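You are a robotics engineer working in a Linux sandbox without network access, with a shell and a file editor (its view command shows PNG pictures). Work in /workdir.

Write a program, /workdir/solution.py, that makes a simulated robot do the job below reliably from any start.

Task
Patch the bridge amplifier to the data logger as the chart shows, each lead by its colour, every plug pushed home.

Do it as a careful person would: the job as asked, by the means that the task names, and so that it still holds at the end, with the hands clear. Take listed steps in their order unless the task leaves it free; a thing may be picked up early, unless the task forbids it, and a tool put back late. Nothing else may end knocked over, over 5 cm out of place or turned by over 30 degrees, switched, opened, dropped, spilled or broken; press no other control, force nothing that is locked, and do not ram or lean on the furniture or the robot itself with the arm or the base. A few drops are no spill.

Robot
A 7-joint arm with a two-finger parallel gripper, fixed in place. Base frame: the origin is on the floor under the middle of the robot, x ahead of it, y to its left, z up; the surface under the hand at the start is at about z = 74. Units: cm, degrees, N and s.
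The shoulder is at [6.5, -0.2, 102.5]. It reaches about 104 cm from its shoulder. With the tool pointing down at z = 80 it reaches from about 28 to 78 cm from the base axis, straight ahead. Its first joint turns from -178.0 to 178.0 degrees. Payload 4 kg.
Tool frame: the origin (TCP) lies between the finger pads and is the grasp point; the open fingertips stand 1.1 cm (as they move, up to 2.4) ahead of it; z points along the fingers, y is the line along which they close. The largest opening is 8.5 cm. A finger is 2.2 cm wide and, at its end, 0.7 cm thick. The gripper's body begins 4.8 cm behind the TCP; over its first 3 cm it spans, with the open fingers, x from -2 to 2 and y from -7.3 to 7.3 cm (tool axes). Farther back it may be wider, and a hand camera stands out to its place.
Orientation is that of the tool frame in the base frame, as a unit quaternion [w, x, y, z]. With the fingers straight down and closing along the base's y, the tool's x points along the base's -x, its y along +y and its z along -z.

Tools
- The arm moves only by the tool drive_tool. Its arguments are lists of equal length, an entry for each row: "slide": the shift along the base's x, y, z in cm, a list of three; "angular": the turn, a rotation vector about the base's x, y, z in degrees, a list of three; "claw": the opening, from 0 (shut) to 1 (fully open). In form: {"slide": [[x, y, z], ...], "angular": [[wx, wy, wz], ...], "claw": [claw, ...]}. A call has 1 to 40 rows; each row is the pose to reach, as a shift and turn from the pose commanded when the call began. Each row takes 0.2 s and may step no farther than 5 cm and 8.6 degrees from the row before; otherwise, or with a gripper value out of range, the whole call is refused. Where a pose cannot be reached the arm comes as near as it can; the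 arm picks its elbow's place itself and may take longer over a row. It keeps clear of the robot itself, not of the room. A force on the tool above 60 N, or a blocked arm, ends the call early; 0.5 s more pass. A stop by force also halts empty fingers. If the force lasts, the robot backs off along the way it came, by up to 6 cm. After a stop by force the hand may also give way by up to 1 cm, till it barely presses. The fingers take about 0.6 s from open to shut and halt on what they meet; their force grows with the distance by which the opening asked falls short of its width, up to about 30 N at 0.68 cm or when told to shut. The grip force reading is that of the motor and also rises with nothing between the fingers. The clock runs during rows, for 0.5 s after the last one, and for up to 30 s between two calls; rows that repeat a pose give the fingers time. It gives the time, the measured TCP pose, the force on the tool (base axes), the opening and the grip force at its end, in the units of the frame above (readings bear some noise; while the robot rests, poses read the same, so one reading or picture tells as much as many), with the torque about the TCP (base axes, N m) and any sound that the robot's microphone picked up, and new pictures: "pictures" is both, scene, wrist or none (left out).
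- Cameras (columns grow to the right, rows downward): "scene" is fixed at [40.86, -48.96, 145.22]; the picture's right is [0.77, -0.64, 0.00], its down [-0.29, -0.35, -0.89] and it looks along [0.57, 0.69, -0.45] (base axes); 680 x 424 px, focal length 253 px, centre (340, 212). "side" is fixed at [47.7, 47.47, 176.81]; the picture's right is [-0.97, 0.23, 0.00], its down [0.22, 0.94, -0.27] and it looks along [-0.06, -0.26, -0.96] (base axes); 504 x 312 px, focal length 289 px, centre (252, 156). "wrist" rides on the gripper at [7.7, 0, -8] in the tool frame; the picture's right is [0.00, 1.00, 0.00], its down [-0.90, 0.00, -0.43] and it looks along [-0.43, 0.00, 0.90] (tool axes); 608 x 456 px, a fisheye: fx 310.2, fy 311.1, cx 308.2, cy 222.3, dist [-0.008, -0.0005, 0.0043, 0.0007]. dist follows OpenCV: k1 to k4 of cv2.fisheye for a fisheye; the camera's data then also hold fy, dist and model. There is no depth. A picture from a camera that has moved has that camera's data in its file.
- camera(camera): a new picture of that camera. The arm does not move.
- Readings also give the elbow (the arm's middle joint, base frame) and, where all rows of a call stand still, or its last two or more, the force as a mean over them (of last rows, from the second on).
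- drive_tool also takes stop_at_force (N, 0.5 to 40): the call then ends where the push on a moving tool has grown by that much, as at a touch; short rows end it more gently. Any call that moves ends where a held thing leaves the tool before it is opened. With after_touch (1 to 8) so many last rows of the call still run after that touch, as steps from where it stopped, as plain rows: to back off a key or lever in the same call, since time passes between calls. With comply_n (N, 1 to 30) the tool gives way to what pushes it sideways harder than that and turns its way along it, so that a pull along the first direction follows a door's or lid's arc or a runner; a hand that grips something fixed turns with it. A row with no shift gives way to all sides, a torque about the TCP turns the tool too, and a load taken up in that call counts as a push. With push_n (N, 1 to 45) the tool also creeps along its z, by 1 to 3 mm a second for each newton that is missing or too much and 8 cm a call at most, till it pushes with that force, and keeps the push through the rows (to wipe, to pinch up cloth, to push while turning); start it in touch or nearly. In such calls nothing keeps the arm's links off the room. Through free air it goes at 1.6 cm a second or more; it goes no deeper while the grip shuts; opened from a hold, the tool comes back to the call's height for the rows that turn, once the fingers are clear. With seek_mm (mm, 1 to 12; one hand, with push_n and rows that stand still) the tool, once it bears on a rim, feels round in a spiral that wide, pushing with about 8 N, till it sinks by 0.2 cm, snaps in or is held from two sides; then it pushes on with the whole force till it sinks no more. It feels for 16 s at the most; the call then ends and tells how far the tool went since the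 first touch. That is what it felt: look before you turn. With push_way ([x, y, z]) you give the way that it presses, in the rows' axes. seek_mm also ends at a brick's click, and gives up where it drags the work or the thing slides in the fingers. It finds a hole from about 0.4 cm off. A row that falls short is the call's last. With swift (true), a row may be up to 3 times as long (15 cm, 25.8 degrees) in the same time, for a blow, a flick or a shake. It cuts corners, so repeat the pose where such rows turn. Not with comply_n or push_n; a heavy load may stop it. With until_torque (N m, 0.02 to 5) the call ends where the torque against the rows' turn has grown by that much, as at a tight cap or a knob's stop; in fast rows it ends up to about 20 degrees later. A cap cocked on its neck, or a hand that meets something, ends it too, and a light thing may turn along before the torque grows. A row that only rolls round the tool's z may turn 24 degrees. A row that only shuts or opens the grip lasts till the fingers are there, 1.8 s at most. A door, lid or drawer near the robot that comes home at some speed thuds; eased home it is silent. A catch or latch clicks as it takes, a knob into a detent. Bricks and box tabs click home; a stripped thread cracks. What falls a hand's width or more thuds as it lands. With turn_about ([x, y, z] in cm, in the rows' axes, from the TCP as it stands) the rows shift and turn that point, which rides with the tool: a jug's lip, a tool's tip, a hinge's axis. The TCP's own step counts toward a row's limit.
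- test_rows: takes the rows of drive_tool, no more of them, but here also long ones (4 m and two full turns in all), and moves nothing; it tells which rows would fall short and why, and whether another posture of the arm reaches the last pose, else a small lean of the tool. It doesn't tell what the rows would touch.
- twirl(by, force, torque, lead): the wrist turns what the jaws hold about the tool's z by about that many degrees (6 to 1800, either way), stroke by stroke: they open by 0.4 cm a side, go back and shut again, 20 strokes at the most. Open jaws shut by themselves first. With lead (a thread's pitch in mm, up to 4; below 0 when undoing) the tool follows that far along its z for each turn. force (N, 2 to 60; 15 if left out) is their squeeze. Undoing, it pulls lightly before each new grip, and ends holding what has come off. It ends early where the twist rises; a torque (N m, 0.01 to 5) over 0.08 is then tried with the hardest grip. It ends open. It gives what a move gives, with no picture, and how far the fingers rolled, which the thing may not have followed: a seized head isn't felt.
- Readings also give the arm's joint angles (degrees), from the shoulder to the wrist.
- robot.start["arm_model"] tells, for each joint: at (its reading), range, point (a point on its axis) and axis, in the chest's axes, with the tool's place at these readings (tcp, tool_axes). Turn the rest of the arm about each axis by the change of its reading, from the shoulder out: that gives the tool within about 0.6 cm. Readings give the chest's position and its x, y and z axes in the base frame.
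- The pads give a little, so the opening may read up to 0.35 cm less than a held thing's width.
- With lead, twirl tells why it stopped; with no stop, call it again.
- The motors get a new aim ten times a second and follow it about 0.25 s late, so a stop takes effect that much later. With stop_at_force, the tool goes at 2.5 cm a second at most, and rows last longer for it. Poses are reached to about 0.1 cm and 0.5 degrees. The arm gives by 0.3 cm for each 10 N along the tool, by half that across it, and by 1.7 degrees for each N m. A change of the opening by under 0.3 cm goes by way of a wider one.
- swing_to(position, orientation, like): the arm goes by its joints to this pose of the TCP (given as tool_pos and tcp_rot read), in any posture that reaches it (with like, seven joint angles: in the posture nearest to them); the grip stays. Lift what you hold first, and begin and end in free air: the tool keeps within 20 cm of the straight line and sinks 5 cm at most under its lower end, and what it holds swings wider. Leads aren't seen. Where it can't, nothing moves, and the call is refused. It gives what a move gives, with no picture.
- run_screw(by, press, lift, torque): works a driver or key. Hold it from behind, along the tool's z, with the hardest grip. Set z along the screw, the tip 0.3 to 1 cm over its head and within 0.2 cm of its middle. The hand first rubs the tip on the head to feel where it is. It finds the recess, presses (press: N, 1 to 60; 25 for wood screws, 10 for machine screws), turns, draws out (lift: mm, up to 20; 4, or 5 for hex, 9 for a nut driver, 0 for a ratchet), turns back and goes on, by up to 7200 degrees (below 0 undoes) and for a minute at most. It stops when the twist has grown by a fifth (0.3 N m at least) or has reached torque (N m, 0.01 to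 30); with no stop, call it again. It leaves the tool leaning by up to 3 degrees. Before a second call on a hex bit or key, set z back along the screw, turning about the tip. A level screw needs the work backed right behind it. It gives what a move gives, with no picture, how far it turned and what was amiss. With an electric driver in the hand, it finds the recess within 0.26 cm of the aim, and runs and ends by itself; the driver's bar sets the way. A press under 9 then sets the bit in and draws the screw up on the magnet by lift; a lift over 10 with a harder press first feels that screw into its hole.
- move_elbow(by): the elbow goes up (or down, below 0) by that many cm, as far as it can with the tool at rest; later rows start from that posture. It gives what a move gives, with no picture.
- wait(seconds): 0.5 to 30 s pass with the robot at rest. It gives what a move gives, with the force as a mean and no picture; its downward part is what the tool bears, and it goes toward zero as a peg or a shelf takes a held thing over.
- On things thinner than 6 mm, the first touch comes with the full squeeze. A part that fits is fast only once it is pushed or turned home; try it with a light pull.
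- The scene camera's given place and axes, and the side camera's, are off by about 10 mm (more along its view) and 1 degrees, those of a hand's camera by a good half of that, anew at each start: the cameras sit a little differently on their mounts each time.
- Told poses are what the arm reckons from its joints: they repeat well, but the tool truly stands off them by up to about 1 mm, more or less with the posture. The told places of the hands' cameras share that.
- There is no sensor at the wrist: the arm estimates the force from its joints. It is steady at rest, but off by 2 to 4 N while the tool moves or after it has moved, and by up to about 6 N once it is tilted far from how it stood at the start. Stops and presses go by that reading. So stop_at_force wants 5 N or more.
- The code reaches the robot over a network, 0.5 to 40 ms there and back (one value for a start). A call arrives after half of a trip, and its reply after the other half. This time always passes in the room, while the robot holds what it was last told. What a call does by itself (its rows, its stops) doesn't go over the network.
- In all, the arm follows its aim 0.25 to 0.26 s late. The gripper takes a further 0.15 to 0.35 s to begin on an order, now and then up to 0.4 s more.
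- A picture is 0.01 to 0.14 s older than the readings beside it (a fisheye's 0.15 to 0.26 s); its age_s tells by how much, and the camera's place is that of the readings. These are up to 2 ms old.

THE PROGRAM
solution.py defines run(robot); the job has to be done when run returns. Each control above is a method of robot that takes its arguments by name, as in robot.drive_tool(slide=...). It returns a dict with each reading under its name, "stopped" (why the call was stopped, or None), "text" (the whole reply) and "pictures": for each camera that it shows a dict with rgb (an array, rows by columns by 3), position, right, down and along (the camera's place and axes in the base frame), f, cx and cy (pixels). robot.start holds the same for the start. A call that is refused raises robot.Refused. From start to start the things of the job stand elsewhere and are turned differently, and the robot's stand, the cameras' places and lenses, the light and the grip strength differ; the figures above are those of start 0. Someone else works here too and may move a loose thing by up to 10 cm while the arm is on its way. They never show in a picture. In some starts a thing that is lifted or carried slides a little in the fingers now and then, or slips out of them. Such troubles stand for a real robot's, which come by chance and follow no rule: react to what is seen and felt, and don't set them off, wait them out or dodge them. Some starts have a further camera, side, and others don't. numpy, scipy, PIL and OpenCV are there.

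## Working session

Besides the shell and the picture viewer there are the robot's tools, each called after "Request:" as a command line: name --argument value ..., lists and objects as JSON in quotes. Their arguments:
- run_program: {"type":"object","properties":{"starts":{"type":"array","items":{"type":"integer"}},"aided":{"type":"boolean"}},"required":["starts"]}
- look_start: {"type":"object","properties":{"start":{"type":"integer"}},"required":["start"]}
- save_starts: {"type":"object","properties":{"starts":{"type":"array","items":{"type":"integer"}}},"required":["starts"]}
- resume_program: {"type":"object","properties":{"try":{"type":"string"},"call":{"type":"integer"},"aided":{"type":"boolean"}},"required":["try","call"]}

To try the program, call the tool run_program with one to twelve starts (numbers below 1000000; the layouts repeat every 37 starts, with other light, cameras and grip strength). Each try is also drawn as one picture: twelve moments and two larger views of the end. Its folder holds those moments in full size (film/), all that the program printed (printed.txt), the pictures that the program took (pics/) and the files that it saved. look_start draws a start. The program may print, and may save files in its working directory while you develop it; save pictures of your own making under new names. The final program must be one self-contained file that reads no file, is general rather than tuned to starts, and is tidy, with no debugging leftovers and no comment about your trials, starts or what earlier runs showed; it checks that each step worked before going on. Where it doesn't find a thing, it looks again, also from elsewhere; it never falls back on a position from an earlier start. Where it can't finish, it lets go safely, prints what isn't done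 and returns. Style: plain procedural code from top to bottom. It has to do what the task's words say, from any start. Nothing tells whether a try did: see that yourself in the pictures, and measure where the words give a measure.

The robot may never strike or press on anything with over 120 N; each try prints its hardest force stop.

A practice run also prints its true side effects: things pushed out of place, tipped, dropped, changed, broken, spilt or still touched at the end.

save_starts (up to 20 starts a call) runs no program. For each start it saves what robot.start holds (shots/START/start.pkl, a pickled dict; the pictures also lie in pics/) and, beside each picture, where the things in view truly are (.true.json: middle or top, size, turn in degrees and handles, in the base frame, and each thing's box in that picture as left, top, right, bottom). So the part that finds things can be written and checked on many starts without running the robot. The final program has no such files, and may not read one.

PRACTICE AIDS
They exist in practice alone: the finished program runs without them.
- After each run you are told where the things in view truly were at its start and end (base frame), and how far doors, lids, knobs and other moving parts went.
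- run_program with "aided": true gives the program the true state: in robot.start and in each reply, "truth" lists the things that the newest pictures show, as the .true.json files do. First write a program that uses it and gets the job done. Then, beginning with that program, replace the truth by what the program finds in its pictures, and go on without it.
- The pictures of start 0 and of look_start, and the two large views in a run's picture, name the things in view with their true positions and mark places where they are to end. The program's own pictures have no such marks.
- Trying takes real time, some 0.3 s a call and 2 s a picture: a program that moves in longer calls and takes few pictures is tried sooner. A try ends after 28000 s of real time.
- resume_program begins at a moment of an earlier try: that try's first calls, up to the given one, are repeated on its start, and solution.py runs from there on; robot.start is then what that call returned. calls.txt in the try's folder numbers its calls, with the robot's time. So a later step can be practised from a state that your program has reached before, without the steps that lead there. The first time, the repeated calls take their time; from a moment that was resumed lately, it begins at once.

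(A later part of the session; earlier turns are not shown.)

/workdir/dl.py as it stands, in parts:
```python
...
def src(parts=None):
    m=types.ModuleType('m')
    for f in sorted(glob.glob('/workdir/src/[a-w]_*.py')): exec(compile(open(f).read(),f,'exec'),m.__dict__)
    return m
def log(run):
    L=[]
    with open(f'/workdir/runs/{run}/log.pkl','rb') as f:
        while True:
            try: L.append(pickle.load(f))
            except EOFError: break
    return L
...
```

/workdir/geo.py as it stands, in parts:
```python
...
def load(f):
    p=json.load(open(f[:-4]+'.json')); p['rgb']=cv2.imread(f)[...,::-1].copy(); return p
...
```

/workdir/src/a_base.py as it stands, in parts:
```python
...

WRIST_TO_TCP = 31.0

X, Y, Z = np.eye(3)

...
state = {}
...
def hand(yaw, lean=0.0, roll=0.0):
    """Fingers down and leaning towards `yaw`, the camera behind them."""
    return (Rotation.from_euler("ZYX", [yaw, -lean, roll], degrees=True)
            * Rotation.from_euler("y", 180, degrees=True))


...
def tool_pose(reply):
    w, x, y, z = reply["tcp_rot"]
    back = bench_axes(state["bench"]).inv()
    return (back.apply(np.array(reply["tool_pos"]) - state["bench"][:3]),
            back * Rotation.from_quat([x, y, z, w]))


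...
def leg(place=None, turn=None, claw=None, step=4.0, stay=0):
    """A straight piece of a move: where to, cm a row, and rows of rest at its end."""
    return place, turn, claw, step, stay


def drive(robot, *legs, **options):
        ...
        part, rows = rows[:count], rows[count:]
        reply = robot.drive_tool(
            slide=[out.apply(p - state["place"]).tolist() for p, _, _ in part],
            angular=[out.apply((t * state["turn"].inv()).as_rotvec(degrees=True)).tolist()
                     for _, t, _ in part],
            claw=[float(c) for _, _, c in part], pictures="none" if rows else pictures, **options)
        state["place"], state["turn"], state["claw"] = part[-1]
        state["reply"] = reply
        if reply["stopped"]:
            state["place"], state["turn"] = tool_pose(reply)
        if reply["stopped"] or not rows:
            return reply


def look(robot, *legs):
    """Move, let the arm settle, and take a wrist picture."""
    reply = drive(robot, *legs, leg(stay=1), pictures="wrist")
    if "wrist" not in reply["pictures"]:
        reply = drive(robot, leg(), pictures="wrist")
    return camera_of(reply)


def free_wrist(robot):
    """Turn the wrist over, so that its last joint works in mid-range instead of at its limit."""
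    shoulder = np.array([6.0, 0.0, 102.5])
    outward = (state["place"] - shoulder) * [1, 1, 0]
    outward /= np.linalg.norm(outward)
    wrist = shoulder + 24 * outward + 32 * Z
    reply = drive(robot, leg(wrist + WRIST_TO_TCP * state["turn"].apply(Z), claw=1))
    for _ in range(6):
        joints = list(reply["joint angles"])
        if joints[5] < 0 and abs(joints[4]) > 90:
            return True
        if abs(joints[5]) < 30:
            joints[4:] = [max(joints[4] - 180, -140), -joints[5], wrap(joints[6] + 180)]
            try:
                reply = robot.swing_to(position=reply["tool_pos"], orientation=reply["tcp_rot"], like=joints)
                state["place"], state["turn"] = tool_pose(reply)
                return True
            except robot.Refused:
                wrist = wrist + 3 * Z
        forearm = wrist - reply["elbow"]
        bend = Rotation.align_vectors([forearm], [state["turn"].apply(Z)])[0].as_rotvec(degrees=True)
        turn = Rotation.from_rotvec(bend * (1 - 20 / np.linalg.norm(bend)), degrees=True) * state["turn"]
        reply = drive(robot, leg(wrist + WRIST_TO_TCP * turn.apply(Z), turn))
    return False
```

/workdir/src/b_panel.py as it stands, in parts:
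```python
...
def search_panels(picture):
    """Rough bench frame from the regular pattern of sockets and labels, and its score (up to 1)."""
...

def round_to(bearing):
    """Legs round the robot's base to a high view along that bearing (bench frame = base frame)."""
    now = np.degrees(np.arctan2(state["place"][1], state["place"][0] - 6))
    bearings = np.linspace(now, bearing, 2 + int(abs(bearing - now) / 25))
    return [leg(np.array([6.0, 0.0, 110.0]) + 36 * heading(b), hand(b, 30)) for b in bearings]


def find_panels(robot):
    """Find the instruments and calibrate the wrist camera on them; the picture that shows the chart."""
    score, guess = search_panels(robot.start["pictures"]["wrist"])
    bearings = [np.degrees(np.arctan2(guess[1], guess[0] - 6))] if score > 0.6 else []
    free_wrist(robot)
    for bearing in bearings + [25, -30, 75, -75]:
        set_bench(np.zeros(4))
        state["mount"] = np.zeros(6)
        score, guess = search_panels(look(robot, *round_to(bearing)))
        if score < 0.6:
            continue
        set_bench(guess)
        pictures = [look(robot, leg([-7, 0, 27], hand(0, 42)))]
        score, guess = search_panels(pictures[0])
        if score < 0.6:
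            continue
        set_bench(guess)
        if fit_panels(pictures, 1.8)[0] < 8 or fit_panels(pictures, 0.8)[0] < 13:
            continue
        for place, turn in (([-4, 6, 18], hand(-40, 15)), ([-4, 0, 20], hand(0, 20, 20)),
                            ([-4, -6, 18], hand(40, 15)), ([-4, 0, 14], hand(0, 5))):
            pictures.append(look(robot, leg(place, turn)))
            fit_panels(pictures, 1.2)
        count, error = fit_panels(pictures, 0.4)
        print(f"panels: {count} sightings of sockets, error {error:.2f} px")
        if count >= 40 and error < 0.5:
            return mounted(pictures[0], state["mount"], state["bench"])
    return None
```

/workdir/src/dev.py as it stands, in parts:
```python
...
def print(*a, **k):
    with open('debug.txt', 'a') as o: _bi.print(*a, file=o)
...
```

```bash
cd /workdir; cat src/x_collect.py; cat src/dev.py; cat dl.py; cat geo.py; cat t2.py; ls runs
```

```text
def run(robot):
    state.update(bench=np.zeros(4), mount=np.zeros(6), claw=1.0)
    state["place"], state["turn"] = tool_pose(robot.start)
    cam = find_panels(robot)
    print(state['bench'].round(2), state['mount'].round(2))
    for y in (-18, 0, 18):
        look(robot, leg([-7, y, 19], hand(0, -5), claw=0.35))


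import pickle as _pk, time as _tm
import builtins as _bi
def print(*a, **k):
    with open('debug.txt', 'a') as o: _bi.print(*a, file=o)
def _short(r):
    p, t = tool_pose(r); F = bench_axes(state['bench']).inv().apply(r.get('mean force', r['wrist_force']))
    e = (t * Rotation.from_euler('y', 180, degrees=True).inv()).as_euler('ZYX', degrees=True)
    extra = [s[:60] for s in r['text'].split('\n') if s.split(':')[0] not in ('time_s','tool_pos','tcp_rot','wrist_force','wrist_torque','grip_width','finger_force','joint angles','elbow','chest position','chest axes','mean force',"joints allow a turn about the tool's z of")]
    return 't %.1f pos %.2f %.2f %.2f ang %.1f %.1f %.1f F %.1f %.1f %.1f w %.2f g %.0f q %s %s' % (r['time_s'], *p, e[0], -e[1], e[2], *F, r['grip_width'], r['finger_force'], ' '.join('%.0f' % q for q in r['joint angles']), extra or '')
class _Spy:
    def __init__(s, robot): s.r = robot; s.start = robot.start; s.Refused = robot.Refused; s.n = 0
    def __getattr__(s, name):
        f = getattr(s.r, name)
        def g(**kw):
            t = _tm.time(); r = f(**kw); s.n += 1
            if 'tool_pos' in r:
                print('  #%d %s %s%.1fs' % (s.n, name[:5], 'P ' if r.get('pictures') else '', _tm.time() - t), _short(r), flush=True)
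                d = {k: v for k, v in r.items()}
                d['n'] = s.n; d['state'] = {k: v for k, v in state.items() if k != 'reply'}; d['kw'] = kw
                with open('log.pkl', 'ab') as o: _pk.dump(d, o)
            return r
        return g
_run = run
def run(robot):
    try: _run(_Spy(robot))
    finally: _pk.dump({k: v for k, v in state.items() if k != 'reply'}, open('state.pkl', 'wb'))
import sys,pickle,glob,numpy as np,cv2,importlib.util,types
np.set_printoptions(suppress=True,precision=2,linewidth=160)
def src(parts=None):
    m=types.ModuleType('m')
    for f in sorted(glob.glob('/workdir/src/[a-w]_*.py')): exec(compile(open(f).read(),f,'exec'),m.__dict__)
    return m
def log(run):
    L=[]
    with open(f'/workdir/runs/{run}/log.pkl','rb') as f:
        while True:
            try: L.append(pickle.load(f))
            except EOFError: break
    return L
def cams(m,run):
    L=log(run); st=L[-1]['state']; m.state.update(st)
    return {d['n']:dict(m.mounted(d['pictures']['wrist'],st['mount'],st['bench']),reply=d) for d in L if 'wrist' in d.get('pictures',{})}
def save(f,im): cv2.imwrite(f,np.nan_to_num(im).clip(0,255).astype('u1')[...,::-1] if im.ndim==3 else np.nan_to_num(im).clip(0,255).astype('u1'))
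import numpy as np, cv2, json, pickle
from scipy.spatial.transform import Rotation as Rot
def axes(p): return np.array([p['right'],p['down'],p['along']],float)
def ortho(A):
    u,s,v=np.linalg.svd(A); return u@v
def project(p,X):
    X=np.asarray(X,float); c=(X-np.asarray(p['position']))@ortho(axes(p)).T
    if p.get('model')=='fisheye':
        r=np.hypot(c[...,0],c[...,1])+1e-12; t=np.arctan2(r,c[...,2]); k=p['dist']; t2=t*t
        d=t*(1+t2*(k[0]+t2*(k[1]+t2*(k[2]+t2*k[3]))))/r
        return np.stack([p['cx']+p['f']*d*c[...,0],p['cy']+p['fy']*d*c[...,1]],-1)
    return np.stack([p['cx']+p['f']*c[...,0]/c[...,2],p['cy']+p['f']*c[...,1]/c[...,2]],-1)
def ray(p,uv):
    uv=np.asarray(uv,float)
    x=(uv[...,0]-p['cx'])/p['f']; y=(uv[...,1]-p['cy'])/p.get('fy',p['f'])
    if p.get('model')=='fisheye':
        d=np.hypot(x,y)+1e-12; t=d.copy(); k=p['dist']
        for _ in range(6):
            t2=t*t; t=d/(1+t2*(k[0]+t2*(k[1]+t2*(k[2]+t2*k[3]))))
        c=np.stack([np.sin(t)*x/d,np.sin(t)*y/d,np.cos(t)],-1)
    else:
        c=np.stack([x,y,np.ones_like(x)],-1); c/=np.linalg.norm(c,axis=-1,keepdims=True)
    return c@ortho(axes(p))
def onz(p,uv,z):
    d=ray(p,uv); o=np.asarray(p['position']); return o+d*((z-o[2])/d[...,2])[...,None]
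def tri(obs):
    A=np.zeros((3,3)); b=np.zeros(3)
    for p,uv in obs:
        d=ray(p,uv); M=np.eye(3)-np.outer(d,d); A+=M; b+=M@np.asarray(p['position'])
    return np.linalg.solve(A,b)
def load(f):
    p=json.load(open(f[:-4]+'.json')); p['rgb']=cv2.imread(f)[...,::-1].copy(); return p
def corr(p,x):
    q=dict(p); A=ortho(axes(p)); q['position']=np.array(p['position'])+x[:3]@A
    B=Rot.from_rotvec(x[3:6]).as_matrix()@A; q['right'],q['down'],q['along']=B; return q
from dl import *
m=src(); out=[]
for r in sorted(glob.glob('runs/00[78]_*')):
    try: C=cams(m,r[5:])
    except Exception as e: continue
    if len(C)<8: continue
    c=list(C.values())[-2]
    im=m.sample(c,c['rgb'],m.sheet(.7*m.Z,-m.Y,np.arange(-42,42,.14),-m.X,np.arange(-10,34,.14)),0)
    cv2.putText(im,r[5:],(4,14),0,.5,(255,255,0)); out.append(im)
save('v/a.png',np.vstack([np.hstack(out[i:i+3]) for i in range(0,12,3)]))
003_start0
004_start0
005_start0
006_start0
007_start1
007_start12
007_start14
007_start15
007_start16
007_start18
007_start2
007_start27
007_start28
007_start29
007_start31
007_start36
008_start16
008_start18
008_start2
008_start28
008_start29
008_start31
```

```bash
cd /workdir; for r in 008_start28 008_start2 007_start15; do echo $r; cut -c1-260 runs/$r/debug.txt; done; python3 -c "
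import pickle
s=pickle.load(open('shots/0/start.pkl','rb'))
print(s['arm_model']); print(s.keys()); print(s['text'])
"
```

```text
008_start28
  #1 drive 3.3s t 2.5 pos 18.31 20.55 103.47 ang -0.1 0.1 0.1 F -1.9 0.8 -2.1 w 8.51 g 0 q 57 -8 -1 116 -0 72 121 
  #2 drive 2.9s t 4.4 pos 30.70 41.78 115.51 ang -10.9 23.5 48.0 F -1.0 0.6 -1.3 w 8.51 g 0 q 57 -8 -2 116 -2 20 123 
  #3 swing 13.8s t 14.9 pos 30.72 41.73 115.54 ang -10.7 23.6 48.3 F 1.2 0.9 -1.2 w 8.51 g 0 q 80 -9 18 117 -168 -20 -70 
  #4 drive P 8.1s t 18.0 pos 32.75 24.07 109.98 ang 41.9 30.1 -0.2 F 0.0 0.6 -2.8 w 8.51 g 0 q 104 -23 40 117 -149 -55 -34 
  #5 drive P 7.0s t 21.2 pos -7.02 0.08 27.00 ang -0.4 42.1 0.1 F 2.4 1.5 -2.0 w 8.51 g 0 q 144 -11 100 129 -134 -10 -37 
  #6 drive P 5.1s t 23.7 pos -5.27 3.27 22.18 ang -22.8 27.5 2.7 F 1.1 0.7 -1.5 w 8.51 g 0 q 175 -40 95 116 -106 -62 -90 ['out of reach, approached as far as the arm can: row 4 (row 4']
  #7 drive P 4.8s t 26.2 pos -5.36 -2.71 24.14 ang 12.4 37.5 22.9 F -0.0 1.2 -3.5 w 8.51 g 0 q 148 -76 70 110 -117 -61 -17 
  #8 drive P 4.9s t 28.5 pos -5.25 -8.75 22.16 ang 57.3 27.6 2.7 F 0.2 -0.7 -3.5 w 8.51 g 0 q 157 -77 69 90 -120 -87 28 
  #9 drive P 5.3s t 31.1 pos -5.32 -2.80 18.21 ang 16.1 18.2 5.4 F 0.1 1.6 -3.1 w 8.51 g 0 q 162 -65 82 106 -112 -72 -28 
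panels: 69 sightings of sockets, error 0.21 px
[46.31 36.22 74.11 44.69] [ 0.21  0.18 -0.03  0.18  0.07  0.49]
  #10 drive P 5.1s t 34.0 pos -8.28 -20.75 23.18 ang 15.4 8.4 8.6 F -0.5 -1.1 -2.1 w 2.97 g 0 q 153 -66 81 80 -121 -94 2 
  #11 drive P 4.9s t 35.9 pos -8.30 -2.74 23.15 ang 15.5 8.5 8.4 F -1.1 0.8 -3.1 w 2.97 g 0 q 164 -60 80 96 -125 -84 -23 
  #12 drive P 4.3s t 37.4 pos -8.22 8.02 23.26 ang 15.5 8.4 8.3 F -0.8 -0.8 -2.8 w 2.97 g 0 q 176 -50 91 98 -133 -73 -30 ['out of reach, approached as far as the arm can: row 4 (row 4']
008_start2
  #1 drive 2.2s t 2.3 pos 4.97 24.02 103.51 ang 0.1 0.0 0.2 F 0.0 0.4 -1.4 w 8.53 g 0 q 88 -8 -4 116 -1 72 89 
  #2 drive 2.0s t 4.3 pos 3.84 48.47 115.55 ang 0.9 -1.8 52.1 F -0.4 -0.6 -2.1 w 8.53 g 0 q 89 -8 -3 116 -2 20 90 
  #3 swing 9.2s t 14.8 pos 3.80 48.50 115.57 ang 1.2 -1.6 52.0 F -0.1 0.1 1.6 w 8.53 g 0 q 115 -9 19 116 -166 -21 -105 
  #4 drive P 10.8s t 19.4 pos 26.59 29.52 110.01 ang 55.1 30.1 0.3 F -1.8 -0.1 0.6 w 8.53 g 0 q 135 -30 45 117 -138 -63 -46 
  #5 drive P 10.6s t 24.5 pos -7.01 -0.03 26.96 ang -0.2 42.1 0.1 F -1.5 -0.4 0.3 w 8.53 g 0 q 67 17 14 110 -166 -12 -23 
  #6 drive P 6.9s t 27.6 pos -3.98 6.00 18.01 ang -40.4 15.3 0.4 F -0.3 -0.6 0.3 w 8.53 g 0 q 65 42 2 70 -166 -60 -65 
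  #7 drive P 7.3s t 30.2 pos -3.97 -0.06 19.98 ang -0.2 20.2 20.2 F -0.8 0.8 -0.0 w 8.53 g 0 q 11 46 -56 85 -153 -43 -18 
  #8 drive P 6.0s t 32.4 pos -3.99 -6.04 17.97 ang 39.5 14.9 0.4 F -0.7 -0.3 0.6 w 8.53 g 0 q 13 52 -59 75 -140 -62 15 
  #9 drive P 5.7s t 35.2 pos -3.96 -0.06 13.97 ang -0.5 5.2 0.3 F -1.5 -1.0 -0.5 w 8.53 g 0 q 32 52 -42 69 -143 -67 -31 
panels: 68 sightings of sockets, error 0.29 px
[46.57 50.79 74.12 44.65] [-0.32 -0.26  0.22  0.35  0.   -0.48]
  #10 drive P 5.7s t 38.1 pos -6.98 -18.11 18.99 ang -0.1 -4.7 0.3 F -0.1 -1.0 -0.4 w 2.95 g 0 q 17 53 -45 56 -146 -86 -9 
  #11 drive P 4.6s t 40.0 pos -6.99 -0.07 19.00 ang -0.0 -4.6 0.2 F -1.4 -1.2 0.2 w 2.95 g 0 q 34 52 -44 58 -149 -85 -26 
  #12 drive P 5.1s t 41.9 pos -6.98 17.95 18.96 ang -0.2 -4.7 0.2 F -0.8 -0.7 -0.5 w 2.95 g 0 q 56 59 -42 41 -148 -92 -37 
007_start15
{'at': [62.79, 16.13, -0.09, 80.02, 0.02, 83.83, 117.11], 'range': [[-175.0, 175.0], [-126.0, 126.0], [-175.0, 175.0], [2.0, 145.0], [-175.0, 175.0], [-117.0, 117.0], [-175.0, 175.0]], 'point': [[6.0, 0.0, -12.84], [6.48, -0.25, 0.0], [9.72, 4.66, 20.21], [11.82, 10.15, 40.42], [20.7, 28.88, 38.19], [25.49, 38.26, 37.06], [25.47, 38.28, 20.31]], 'axis': [[0.0, 0.0, 1.0], [-0.8894, 0.4572, 0.0], [-0.127, -0.247, -0.9606], [-0.89, 0.4559, 0.0004], [-0.4532, -0.8849, 0.107], [-0.89, 0.4559, 0.0001], [-0.0001, -0.0005, 1.0]], 'slides': [False, False, False, False, False, False, False], 'tcp': [25.47, 38.29, 6.11], 'tool_axes': [[-1.0, 0.0003, -0.0001], [0.0003, 1.0, 0.0005], [0.0001, 0.0005, -1.0]]}
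dict_keys(['stopped', 'text', 'time_s', 'tool_pos', 'tcp_rot', 'wrist_force', 'wrist_torque', 'grip_width', 'finger_force', 'joint angles', 'elbow', 'chest position', 'chest axes', 'pictures', 'arm_model'])
time_s: 0.0
tool_pos: [25.49, 38.3, 108.59]
tcp_rot: [0.0, 0.0, 1.0, 0.0]
wrist_force: [0.0, 0.0, 0.0]
wrist_torque: [0.0, 0.0, 0.0]
grip_width: 8.53
finger_force: 0.0
joint angles: [62.8, 16.1, -0.1, 80.0, 0.0, 83.8, 117.1]
elbow: [11.8, 10.1, 142.91]
chest position: [-0.01, -0.01, 102.47]
chest axes: [[1.0, 0.0, 0.0], [0.0, 1.0, 0.0], [0.0, 0.0, 1.0]]cut: runs/007_start15/debug.txt: No such file or directory
```

View /workdir/start0/pics/000_scene.png

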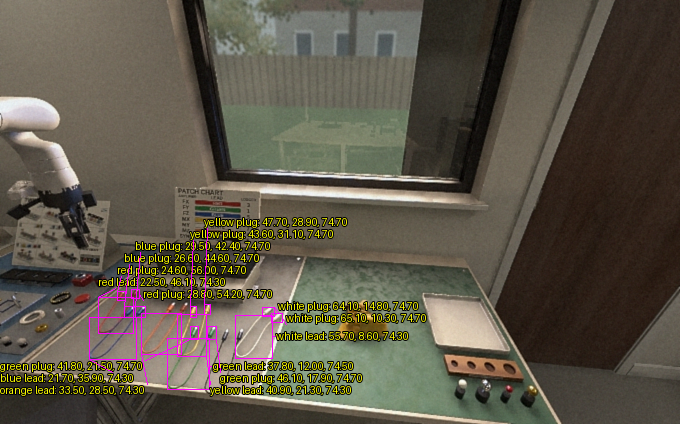

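```bash
cd /workdir; cat > t3.py <<'E'
from dl import *
import json
from scipy.spatial.transform import Rotation as R
m=src()
for i in range(37):
    s=pickle.load(open(f'shots/{i}/start.pkl','rb'))
    sc,g=m.search_panels(s['pictures']['wrist'])
    print(i,np.round(s['joint angles']).astype(int),np.array(s['tool_pos']),np.array(s['chest position']),np.round(s['chest axes'][0],2),'bench',g,'bear %.0f r %.0f'%(np.degrees(np.arctan2(g[1],g[0]-6)),np.hypot(g[0]-6,g[1])), 'side' in s['pictures'])
E
python3 t3.py
```

```text
0 [ 63  16   0  80   0  84 117] [ 25.49  38.3  108.59] [ -0.01  -0.01 102.47] [1. 0. 0.] bench [44. 40. 74. 45.] bear 46 r 55 True
1 [ 64  17  -1  83   0  80 115] [ 24.31  39.   106.32] [  0.02   0.01 102.46] [1. 0. 0.] bench [50. 46. 74. 45.] bear 46 r 64 True
2 [90  8 -2 88  0 83 87] [  4.38  37.41 109.37] [ -0.     0.   102.46] [1. 0. 0.] bench [43.5 54.  74.  48. ] bear 55 r 66 True
3 [ 47  15  -5  82   1  83 128] [ 32.68  32.36 108.58] [ -0.     0.01 102.48] [1. 0. 0.] bench [45.5 50.  74.  45. ] bear 52 r 64 True
4 [ 66   5   0  91   0  84 113] [ 19.63  32.09 110.31] [ -0.     0.02 102.47] [1. 0. 0.] bench [53.  43.5 74.  45. ] bear 43 r 64 True
5 [  13   11   33   82   -6   88 -160] [ 44.43  -8.79 111.48] [ -0.01  -0.01 102.48] [1. 0. 0.] bench [56.5 34.  74.  45. ] bear 34 r 61 True
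6 [ -6  22 -42  70  14  94 147] [ 47.03  15.31 112.97] [ -0.     0.01 102.48] [1. 0. 0.] bench [42.  47.5 74.  45. ] bear 53 r 60 True
7 [ 41  16   0  73   0  91 139] [ 38.51  28.47 112.48] [ -0.   -0.  102.5] [1. 0. 0.] bench [43. 46. 74. 45.] bear 51 r 59 True
8 [ 62   4  -1  89   0  86 117] [ 21.59  30.74 111.55] [ -0.01  -0.01 102.48] [1. 0. 0.] bench [38.5 50.5 74.  45. ] bear 57 r 60 True
9 [86  7  0 83  0 90 94] [  8.59  36.61 113.18] [ -0.     0.   102.48] [1. 0. 0.] bench [47.5 37.  74.  45. ] bear 42 r 56 True
10 [99  9  1 77  0 94 82] [  0.58  37.65 115.13] [  0.    -0.02 102.48] [1. 0. 0.] bench [43.5 41.  74.  45. ] bear 48 r 56 True
11 [ 64   4   0  82   0  94 115] [ 20.85  31.36 115.45] [ -0.    -0.01 102.48] [1. 0. 0.] bench [45. 36. 74. 45.] bear 43 r 53 True
12 [ 67  14  -1  83   0  83 112] [ 21.88  38.56 108.24] [  0.     0.   102.48] [1. 0. 0.] bench [46.5 43.  74.  45. ] bear 47 r 59 True
13 [ 79   6  -1  85   0  88 100] [ 12.23  35.57 112.3 ] [ -0.01  -0.   102.47] [1. 0. 0.] bench [47. 43. 74. 45.] bear 46 r 59 True
14 [88 20  2 80 -1 80 95] [  8.86  45.11 105.75] [ -0.01   0.01 102.49] [1. 0. 0.] bench [47.  36.5 74.  45. ] bear 42 r 55 True
15 [116 -31  69  93  29  98 134] [ 37.41   4.39 112.78] [ -0.01  -0.   102.48] [1. 0. 0.] bench [45.5 42.  74.  45. ] bear 47 r 58 True
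16 [ -11    0    9   86    0   94 -160] [ 36.04 -10.78 115.77] [ -0.01  -0.   102.47] [1. 0. 0.] bench [53.   1.5 74.   0. ] bear 2 r 47 True
17 [ 70  16   2  79   0  85 112] [ 21.43  40.22 109.16] [  0.    -0.01 102.5 ] [1. 0. 0.] bench [51.5 46.  74.  45. ] bear 45 r 65 True
18 [ -66    5    2   87    0   88 -112] [ 19.57 -32.09 112.43] [ -0.    -0.   102.47] [1. 0. 0.] bench [ 54.5 -36.   74.  -45. ] bear -37 r 60 True
19 [ 37  11  -7  80   1  89 136] [ 34.41  26.65 112.49] [  0.01   0.01 102.47] [1. 0. 0.] bench [52.5 -2.5 74.   0. ] bear -3 r 47 True
20 [ 37  14  -3  75   1  92 140] [ 37.98  25.9  113.4 ] [ -0.01  -0.01 102.47] [1. 0. 0.] bench [53. 43. 74. 45.] bear 42 r 64 True
21 [ 54  12  -2  83   0  85 124] [ 28.61  33.24 109.74] [ -0.01   0.02 102.49] [1. 0. 0.] bench [54. 37. 74. 45.] bear 38 r 61 True
22 [ 76   6   0  89   0  85 104] [ 14.54  34.7  110.54] [ -0.02  -0.01 102.48] [1. 0. 0.] bench [46.  43.5 74.  45. ] bear 47 r 59 True
23 [ 26  15 -16  82   4  84 138] [ 38.83  25.47 108.92] [ -0.     0.03 102.49] [1. 0. 0.] bench [50.5 34.  74.  45. ] bear 37 r 56 True
24 [ 78   6  -1  83   0  90 101] [ 12.81  35.46 113.71] [ -0.     0.   102.49] [1. 0. 0.] bench [49.  32.5 74.  45. ] bear 37 r 54 True
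25 [-49  31 -88  87  31  91 143] [ 43.43   2.84 109.1 ] [  0.    -0.02 102.48] [1. 0. 0.] bench [50.5 39.5 74.  45. ] bear 42 r 60 True
26 [ 25  24 -15  68   6  88 141] [ 46.06  26.86 108.8 ] [ -0.     0.01 102.48] [1. 0. 0.] bench [42.5 40.  74.  45. ] bear 48 r 54 True
27 [118 -40  76  90  39  99 141] [ 43.25  -3.03 109.31] [ -0.01  -0.01 102.46] [1. 0. 0.] bench [50. 41. 74. 45.] bear 43 r 60 True
28 [ 59   4   0  83   0  93 121] [ 23.56  29.33 115.42] [ -0.01  -0.   102.49] [1. 0. 0.] bench [46. 36. 74. 45.] bear 42 r 54 True
29 [115 -23  73  88  22  98 140] [ 37.08   6.46 115.12] [ -0.01  -0.02 102.47] [1. 0. 0.] bench [46. 36. 74. 45.] bear 42 r 54 True
30 [ 73   6   0  88   0  87 107] [ 16.15  34.   111.43] [  0.    -0.01 102.48] [1. 0. 0.] bench [44. 44. 74. 45.] bear 49 r 58 True
31 [ -41   16    4   86   -1   78 -134] [ 36.24 -29.41 105.73] [  0.     0.01 102.48] [1. 0. 0.] bench [53.5  3.5 74.   0. ] bear 4 r 48 True
32 [115 -22  74  87  22  99 141] [ 37.08   6.42 115.67] [ -0.01   0.01 102.48] [1. 0. 0.] bench [53.  -1.5 74.  -3. ] bear -2 r 47 True
33 [ 30  14  -7  71   2  95 143] [ 39.42  23.67 115.44] [ -0.01  -0.02 102.47] [1. 0. 0.] bench [52.  35.5 74.  45. ] bear 38 r 58 True
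34 [ 46  15   0  70   0  96 134] [ 35.28  30.33 115.19] [ -0.01   0.   102.48] [1. 0. 0.] bench [54.  43.5 74.  45. ] bear 42 r 65 True
35 [99  9  0 80  0 91 81] [ -0.12  37.53 113.43] [ -0.     0.01 102.49] [1. 0. 0.] bench [40.5 47.5 74.  45. ] bear 54 r 59 True
36 [ -36   16   21   78   -6   87 -124] [ 33.19 -33.13 110.02] [  0.    -0.   102.49] [ 1. -0.  0.] bench [ 39.  -35.5  74.  -45. ] bear -47 r 48 True
```

```bash
cd /workdir; cat > t4.py <<'E'
from dl import *
from scipy.spatial.transform import Rotation as R
from scipy.optimize import least_squares
m=src()
def fk(s,q,pts=False):
    M=s['arm_model']; p=np.array(M['tcp']); T=R.from_matrix(np.array(M['tool_axes']).T); P=np.array(M['point'],float)
    for j in range(6,-1,-1):
        r=R.from_rotvec(np.array(M['axis'][j])/np.linalg.norm(M['axis'][j])*(q[j]-M['at'][j]),degrees=True); c=np.array(M['point'][j])
        p=c+r.apply(p-c); T=r*T; P[j+1:]=c+r.apply(P[j+1:]-c) if j<6 else P[j+1:]
    c=np.array(s['chest position'])
    return (p+c,T,P+c) if pts else (p+c,T)
def ang(T): e=(T*R.from_euler('y',180,degrees=True).inv()).as_euler('ZYX',degrees=True); return e*[1,-1,1]
if __name__=='__main__':
    s=pickle.load(open('shots/0/start.pkl','rb'))
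    for d in log('008_start2')[:6]: 
        p,T=fk(s,d['joint angles']); print(p-d['tool_pos'])
    for q3 in (-40,-60,-80,-100):
        def f(v):
            q=np.r_[v[:2],q3,v[2:]]; p,T=fk(s,q); return np.r_[p-[42,0,110],(T*m.hand(0,30).inv()).as_rotvec(degrees=True)]
        r=least_squares(f,[-40,25,110,-135,-65,-40]); q=np.r_[r.x[:2],q3,r.x[2:]]; print(q.round(),r.cost,fk(s,q,1)[2][3])
E
python3 t4.py
```

```text
[-0.01  0.02  0.03]
[-0.09 -0.    0.03]
[ 0.02 -0.04 -0.04]
[-0.06  0.02 -0.02]
[0.02 0.02 0.02]
[-0.09 -0.   -0.05]
[ -62.  -20.  -40.  115. -208.  -55.   32.] 1.1933685999154361e-21 [ -1.71  12.88 141.79]
[ -90.  -24.  -60.  111. -220.  -59.   42.] 8.192934636313536 [  5.12  17.52 140.73]
[ -90.   -7.  -80.  107. -195.  -48.   16.] 28.71243604246912 [  4.92   5.71 144.16]
[ -90.   11. -100.  108. -160.  -48.  -18.] 25.109382535233518 [  4.7   -7.58 143.86]
```

```bash
cd /workdir; cat > t5.py <<'E'
from t4 import *
s=pickle.load(open('shots/0/start.pkl','rb'))
for r in ('007_start1','007_start15','007_start36','008_start16'):
    print(r)
    for d in log(r): print(np.round(d['joint angles']),np.array(d['tool_pos']),np.array(d['elbow']))
for q in ([-60,30,-80,105,-140,-60,-35],[-60,30,-70,100,-140,-60,-35],[-50,30,-60,100,-140,-60,-35]):
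    def f(v):
        q=np.r_[v[:2],q3,v[2:]]; p,T=fk(s,q); return np.r_[p-[46,0,108],(T*m.hand(0,20).inv()).as_rotvec(degrees=True)]
    q3=q[2]; r=least_squares(f,q[:2]+q[3:]); q=np.r_[r.x[:2],q3,r.x[2:]]; print(q.round(),r.cost,fk(s,q,1)[2][3])
E
python3 t5.py
```

```text
007_start1
[ 64.   8.  -2.  81.   0.  91. 114.] [ 21.12  33.91 114.  ] [  8.99   4.8  144.21]
[ -53.   34. -141.  112. -138.  -74.  -46.] [ 28.08  23.13 114.  ] [ 18.4  -19.51 137.69]
[ -53.   34. -141.  112. -138.  -74.  -46.] [ 28.08  23.14 114.  ] [ 18.4  -19.51 137.69]
[   2.   30.  -64.  109. -105.  -32.  -66.] [ 46.08  41.55 100.95] [ 26.69  -0.1  139.11]
[  34.   50.  -51.   73. -127.  -72.  -84.] [43.25 47.85 92.03] [ 32.79  16.89 130.2 ]
[  -0.   59.  -78.   84. -130.  -56.  -28.] [47.03 44.   94.03] [ 41.7   -1.2  124.77]
[   4.   62.  -80.   75. -122.  -73.   10.] [51.35 39.78 92.07] [ 42.99   1.4  122.48]
[  20.   60.  -64.   70. -125.  -76.  -36.] [46.99 44.1  88.05] [ 40.1   11.79 124.21]
[   9.   61.  -65.   54. -128.  -95.  -11.] [57.56 29.2  93.06] [ 42.21   4.91 123.51]
[  24.   59.  -65.   59. -132.  -92.  -30.] [44.87 41.88 93.05] [ 38.99  13.5  124.89]
[  45.   62.  -63.   48. -132.  -95.  -42.] [32.15 54.74 92.96] [ 32.69  25.51 122.79]
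007_start15
[117. -30.  69.  90.  29. 100. 134.] [ 37.4    4.34 114.01] [ 16.2  -18.2  139.09]
[ -52.   34. -141.  112. -138.  -74.  -47.] [ 27.95  23.28 114.06] [ 18.69 -19.3  137.71]
[ -52.   34. -141.  112. -138.  -74.  -47.] [ 27.94  23.3  114.05] [ 18.69 -19.3  137.71]
[  -9.   27.  -76.  119. -100.  -34.  -74.] [ 41.46  37.61 100.93] [ 24.41  -3.79 140.09]
[  30.   47.  -58.   84. -124.  -71.  -93.] [39.11 44.95 91.77] [ 32.91  14.5  131.41]
[  -6.   59.  -84.   94. -124.  -56.  -35.] [43.36 40.86 93.87] [ 41.49  -4.71 124.62]
[  -2.   62.  -86.   86. -118.  -73.    2.] [47.6  36.57 92.  ] [ 42.9   -2.4  122.59]
[  15.   58.  -70.   82. -121.  -74.  -44.] [43.39 40.91 88.06] [ 40.52   8.3  124.99]
[   2.   59.  -72.   67. -127.  -93.  -18.] [54.08 26.07 92.97] [ 41.79   0.1  124.61]
[  18.   57.  -71.   72. -131.  -89.  -38.] [41.27 38.73 93.05] [ 39.49   9.73 126.09]
[  40.   59.  -68.   63. -131.  -91.  -51.] [28.52 51.44 93.02] [ 33.89  22.2  124.81]
007_start36
[ -33.    6.   21.   83.   -2.   91. -125.] [ 28.28 -28.22 114.02] [  9.42  -2.91 144.29]
[-140.   36. -140.  112. -135.  -78.  -51.] [ 27.83 -23.44 114.02] [-13.8 -14.4 136.8]
[-140.   36. -140.  112. -135.  -78.  -51.] [ 27.83 -23.45 114.02] [-13.79 -14.29 136.8 ]
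[-131.   26. -106.  134. -100.  -34.  -76.] [ 34.47 -29.49 100.99] [ -6.89 -13.   140.4 ]
[ -73.   36.  -64.  108. -126.  -62. -100.] [ 40.49 -27.65  92.01] [ 12.41 -23.4  136.89]
[-113.   57.  -93.  112. -124.  -53.  -38.] [ 36.97 -32.7   94.1 ] [ -8.81 -31.89 125.69]
[-108.   62.  -94.  104. -119.  -72.   -0.] [ 32.82 -37.1   92.05] [ -6.4  -34.49 123.08]
[ -89.   53.  -77.  104. -121.  -68.  -50.] [ 37.07 -32.72  87.87] [  5.31 -33.28 128.3 ]
[-106.   55.  -80.   87. -127.  -88.  -20.] [ 22.22 -43.31  92.9 ] [ -4.5 -32.6 126.9]
[ -88.   50.  -78.   95. -133.  -82.  -43.] [ 34.89 -30.52  92.93] [  6.01 -31.9  129.89]
[ -62.   50.  -74.   89. -135.  -80.  -61.] [ 47.6  -17.71  92.92] [ 20.1  -28.81 129.8 ]
008_start16
[ -12.   -8.    7.  116.    1.   72. -162.] [ 28.57  -8.03 103.44] [ -0.     0.68 144.1 ]
[ -12.   -8.    7.  116.   -2.   20. -158.] [ 51.94 -15.32 115.52] [ -0.     0.68 144.1 ]
[  18.  -11.   32.  117. -161.  -21.    2.] [ 51.96 -15.35 115.49] [ -0.91  -3.   143.9 ]
[  25.  -16.   16.  116. -170.  -49.  -10.] [ 41.96   1.22 110.03] [ -3.8   -5.11 143.11]
[  22.   -6.   15.  136. -142.  -10.  -42.] [ 46.48   2.02 101.01] [  2.1   -2.19 144.29]
[  17.   22.   -3.  106. -160.  -46.  -74.] [50.06  8.5  91.98] [ 21.3    4.21 141.51]
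[ -58.   29.  -62.  116. -172.  -30.    0.] [49.39  2.9  93.98] [ 15.69 -17.27 139.61]
[ -57.   36.  -67.  108. -147.  -47.   18.] [49.49 -3.3  92.35] [ 18.49 -20.91 136.78]
[ -26.   32.  -43.  107. -148.  -47.  -33.] [49.42  2.82 88.24] [ 25.49 -10.28 138.28]
[ -49.   34.  -46.   94. -154.  -69.   -4.] [ 46.33 -15.12  93.18] [ 20.8  -17.99 137.6 ]
[ -28.   32.  -47.   98. -157.  -66.  -27.] [46.43  2.89 93.16] [ 24.8  -10.61 138.59]
[  -2.   37.  -45.   89. -156.  -69.  -48.] [46.47 20.88 93.17] [ 30.7   -1.39 136.49]
[ -82.    0.  -80.  104. -180.  -56.    2.] 2.120436947786767e-21 [  4.88   0.21 144.55]
[ -72.   -0.  -70.  104. -181.  -56.    2.] 1.0100893934378477e-20 [  4.88   0.3  144.55]
[ -62.   -0.  -60.  104. -181.  -56.    2.] 3.324417071790151e-20 [  4.88   0.24 144.54]
```

```bash
cd /workdir; cat > t6.py <<'E'
from t4 import *
for i in [0,2,5,6,10,15,16,18,25,27,31,32,35,36]:
    s=pickle.load(open(f'shots/{i}/start.pkl','rb'))
    sc,g=m.search_panels(s['pictures']['wrist']); b=np.degrees(np.arctan2(g[1],g[0]-6))
    q0=np.array(s['joint angles']); goal=np.array([b-85,32,-118,110,-137,-68,-45])
    p,T=fk(s,goal)
    if i==0: print(p,np.hypot(p[0]-6,p[1]),np.degrees(np.arctan2(p[1],p[0]-6))-b,ang(T)-[b,0,0])
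    out=[]
    for way in ([q0,goal],[q0,np.array([b-40,0,-50,125,-70,0,(q0[6]-45)/2]),goal]):
        P=[];dev=[]
        for a,c in zip(way,way[1:]):
            p=np.array([fk(s,a+t*(c-a))[0] for t in np.linspace(0,1,21)]); P.append(p)
            d=p[-1]-p[0]; t=np.clip((p-p[0])@d/(d@d),0,1); dev.append(np.linalg.norm(p-p[0]-t[:,None]*d,axis=1).max())
        P=np.vstack(P); r=np.hypot(P[:,0]-6,P[:,1]); k=r.argmax()
        out.append('rmax %.0f at z %.0f bear %.0f zmin %.0f dev %s'%(r[k],P[k,2],np.degrees(np.arctan2(P[k,1],P[k,0]-6))-b,P[:,2].min(),np.round(dev)))
    print(i,out)
E
python3 t6.py
```

```text
[ 32.46  25.95 108.67] 37.056556889073526 -2.027692864312563 [-3.31 23.7   2.2 ]
0 ['rmax 67 at z 123 bear 20 zmin 108 dev [28.]', 'rmax 53 at z 112 bear 22 zmin 108 dev [12.  8.]']
2 ['rmax 65 at z 123 bear 28 zmin 108 dev [32.]', 'rmax 53 at z 109 bear 4 zmin 108 dev [12.  8.]']
5 ['rmax 68 at z 119 bear -11 zmin 109 dev [33.]', 'rmax 53 at z 109 bear 4 zmin 108 dev [9. 8.]']
6 ['rmax 65 at z 136 bear -2 zmin 109 dev [38.]', 'rmax 54 at z 113 bear 13 zmin 108 dev [6. 8.]']
10 ['rmax 66 at z 127 bear 35 zmin 109 dev [34.]', 'rmax 53 at z 109 bear 4 zmin 108 dev [13.  8.]']
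15 ['rmax 63 at z 123 bear 14 zmin 109 dev [36.]', 'rmax 53 at z 109 bear 4 zmin 108 dev [13.  8.]']
16 ['rmax 65 at z 125 bear 5 zmin 109 dev [32.]', 'rmax 53 at z 109 bear 4 zmin 108 dev [5. 8.]']
18 ['rmax 65 at z 124 bear -1 zmin 109 dev [31.]', 'rmax 53 at z 109 bear 4 zmin 108 dev [3. 8.]']
25 ['rmax 58 at z 136 bear -2 zmin 109 dev [36.]', 'rmax 53 at z 109 bear 4 zmin 107 dev [5. 8.]']
27 ['rmax 62 at z 127 bear 15 zmin 109 dev [37.]', 'rmax 53 at z 109 bear 4 zmin 108 dev [16.  8.]']
31 ['rmax 67 at z 120 bear -13 zmin 105 dev [33.]', 'rmax 53 at z 109 bear 4 zmin 105 dev [9. 8.]']
32 ['rmax 64 at z 124 bear 34 zmin 109 dev [40.]', 'rmax 53 at z 109 bear 4 zmin 108 dev [20.  8.]']
35 ['rmax 66 at z 126 bear 32 zmin 109 dev [33.]', 'rmax 53 at z 109 bear 4 zmin 108 dev [12.  8.]']
36 ['rmax 69 at z 121 bear 9 zmin 108 dev [30.]', 'rmax 53 at z 112 bear 15 zmin 108 dev [6. 8.]']
```

```bash
cd /workdir; python3 -c "
from dl import *
L=log('008_start28')
d=L[5]; print(d['text']); print(d['stopped']); print([k for k in d])
print(L[2]['text'])
"; python3 t2.py
```

```text
time_s: 23.7
tool_pos: [40.36, 34.5, 96.13]
tcp_rot: [0.229, -0.189, 0.952, 0.067]
wrist_force: [0.3, 1.3, -1.5]
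wrist_torque: [-0.19, -0.07, -0.08]
grip_width: 8.51
finger_force: 0.1
joint angles: [175.2, -40.2, 94.8, 115.6, -106.1, -61.8, -89.6]
elbow: [32.68, -1.0, 135.0]
out of reach, approached as far as the arm can: row 4 (row 4: joint 1 at its end (1 is at the shoulder); short by 0.4 cm and 2.0 degrees)
joints allow a turn about the tool's z of: [80.0, -260.0]
chest position: [-0.01, -0.0, 102.49]
chest axes: [[1.0, 0.0, 0.0], [0.0, 1.0, 0.0], [0.0, 0.0, 1.0]]
None
['stopped', 'text', 'time_s', 'tool_pos', 'tcp_rot', 'wrist_force', 'wrist_torque', 'grip_width', 'finger_force', 'joint angles', 'elbow', 'out of reach, approached as far as the arm can', "joints allow a turn about the tool's z of", 'chest position', 'chest axes', 'truth', 'pictures', 'n', 'state', 'kw']
time_s: 14.9
tool_pos: [30.72, 41.73, 115.54]
tcp_rot: [0.223, 0.0, 0.897, 0.381]
wrist_force: [1.2, 0.9, -1.2]
wrist_torque: [-0.02, 0.08, 0.12]
grip_width: 8.51
finger_force: 0.1
joint angles: [80.3, -9.1, 18.0, 116.6, -168.3, -20.0, -70.2]
elbow: [5.49, -6.5, 144.11]
chest position: [-0.01, -0.0, 102.49]
chest axes: [[1.0, 0.0, 0.0], [0.0, 1.0, 0.0], [0.0, 0.0, 1.0]]
```

View /workdir/v/a.png

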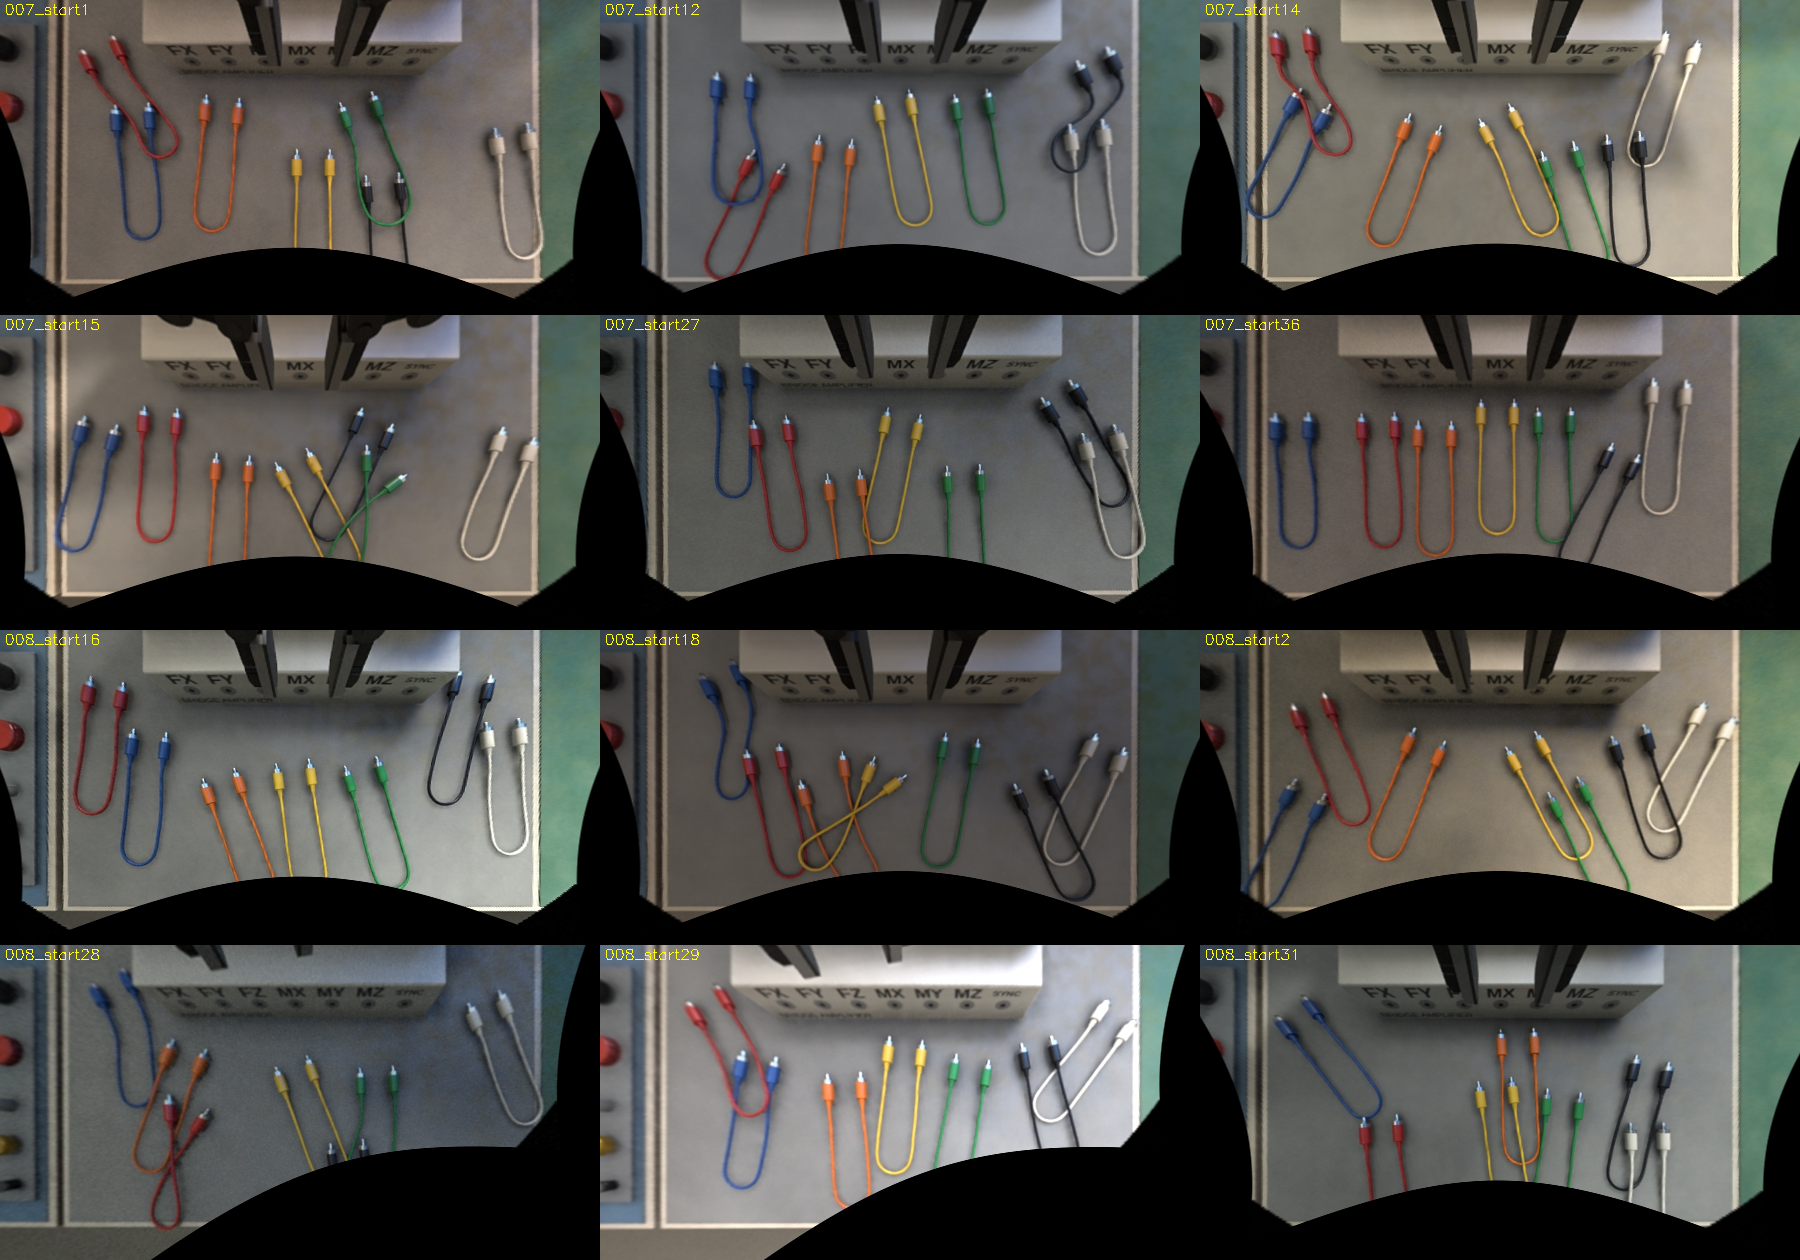

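```bash
cd /workdir; python3 - <<'E'
s=open('src/a_base.py').read()
i=s.index('def free_wrist')
s=s[:i]+'''def swing(robot, joints, halvings=3):
    """Go to these joint angles, in shorter swings where a long one is refused."""
    model = robot.start["arm_model"]
    place, turn = np.array(model["tcp"]), Rotation.from_matrix(np.transpose(model["tool_axes"]))
    for j in reversed(range(7)):
        about = Rotation.from_rotvec(np.multiply(model["axis"][j], joints[j] - model["at"][j]), degrees=True)
        place, turn = model["point"][j] + about.apply(place - model["point"][j]), about * turn
    chest = Rotation.from_matrix(np.transpose(robot.start["chest axes"]))
    try:
        state["reply"] = robot.swing_to(
            position=(robot.start["chest position"] + chest.apply(place)).tolist(),
            orientation=np.roll((chest * turn).as_quat(), 1).tolist(), like=[float(q) for q in joints])
        state["place"], state["turn"] = tool_pose(state["reply"])
    except robot.Refused:
        if halvings:
            swing(robot, (np.array(state["reply"]["joint angles"]) + joints) / 2, halvings - 1)
            swing(robot, joints, halvings - 1)


def face(robot, bearing):
    """Look out along that bearing with the wrist turned over, which puts its last joint in mid-range."""
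    joints = state["reply"]["joint angles"]
    if joints[5] > 0:
        swing(robot, np.array([bearing - 40, 4, -50, 125, -70, -8, (joints[6] - 45) / 2]))
    swing(robot, np.array([bearing - 83, 32, -118, 110, -137, -68, -45]))
'''
s=s.replace('''WRIST_TO_TCP = 31.0

''','')
s=s.replace('''        if reply["stopped"]:
            state["place"], state["turn"] = tool_pose(reply)
        if reply["stopped"] or not rows:''','''        if "out of reach" in reply["text"]:
            reply["stopped"] = reply["stopped"] or "out of reach"
        if reply["stopped"]:
            state["place"], state["turn"] = tool_pose(reply)
        if reply["stopped"] or not rows:''')
open('src/a_base.py','w').write(s)
s=open('src/b_panel.py').read()
i=s.index('def round_to'); j=s.index('def find_panels')
s=s[:i]+s[j:]
s=s.replace("    free_wrist(robot)\n","").replace("        score, guess = search_panels(look(robot, *round_to(bearing)))","        face(robot, bearing)\n        score, guess = search_panels(look(robot, leg(claw=0.35)))")
open('src/b_panel.py','w').write(s)
open('src/x_collect.py','w').write('''

def run(robot):
    state.update(bench=np.zeros(4), mount=np.zeros(6), claw=1.0, reply=robot.start)
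    state["place"], state["turn"] = tool_pose(robot.start)
    cam = find_panels(robot)
    print(state['bench'].round(2), state['mount'].round(2))
    for y in (-20, -7, 7, 20):
        look(robot, leg([-5, y, 16], hand(0, -5), claw=0.35))
''')
E
cat src/a_base.py src/b_panel.py src/x_collect.py src/dev.py > solution.py
```

```text
(no output)
```

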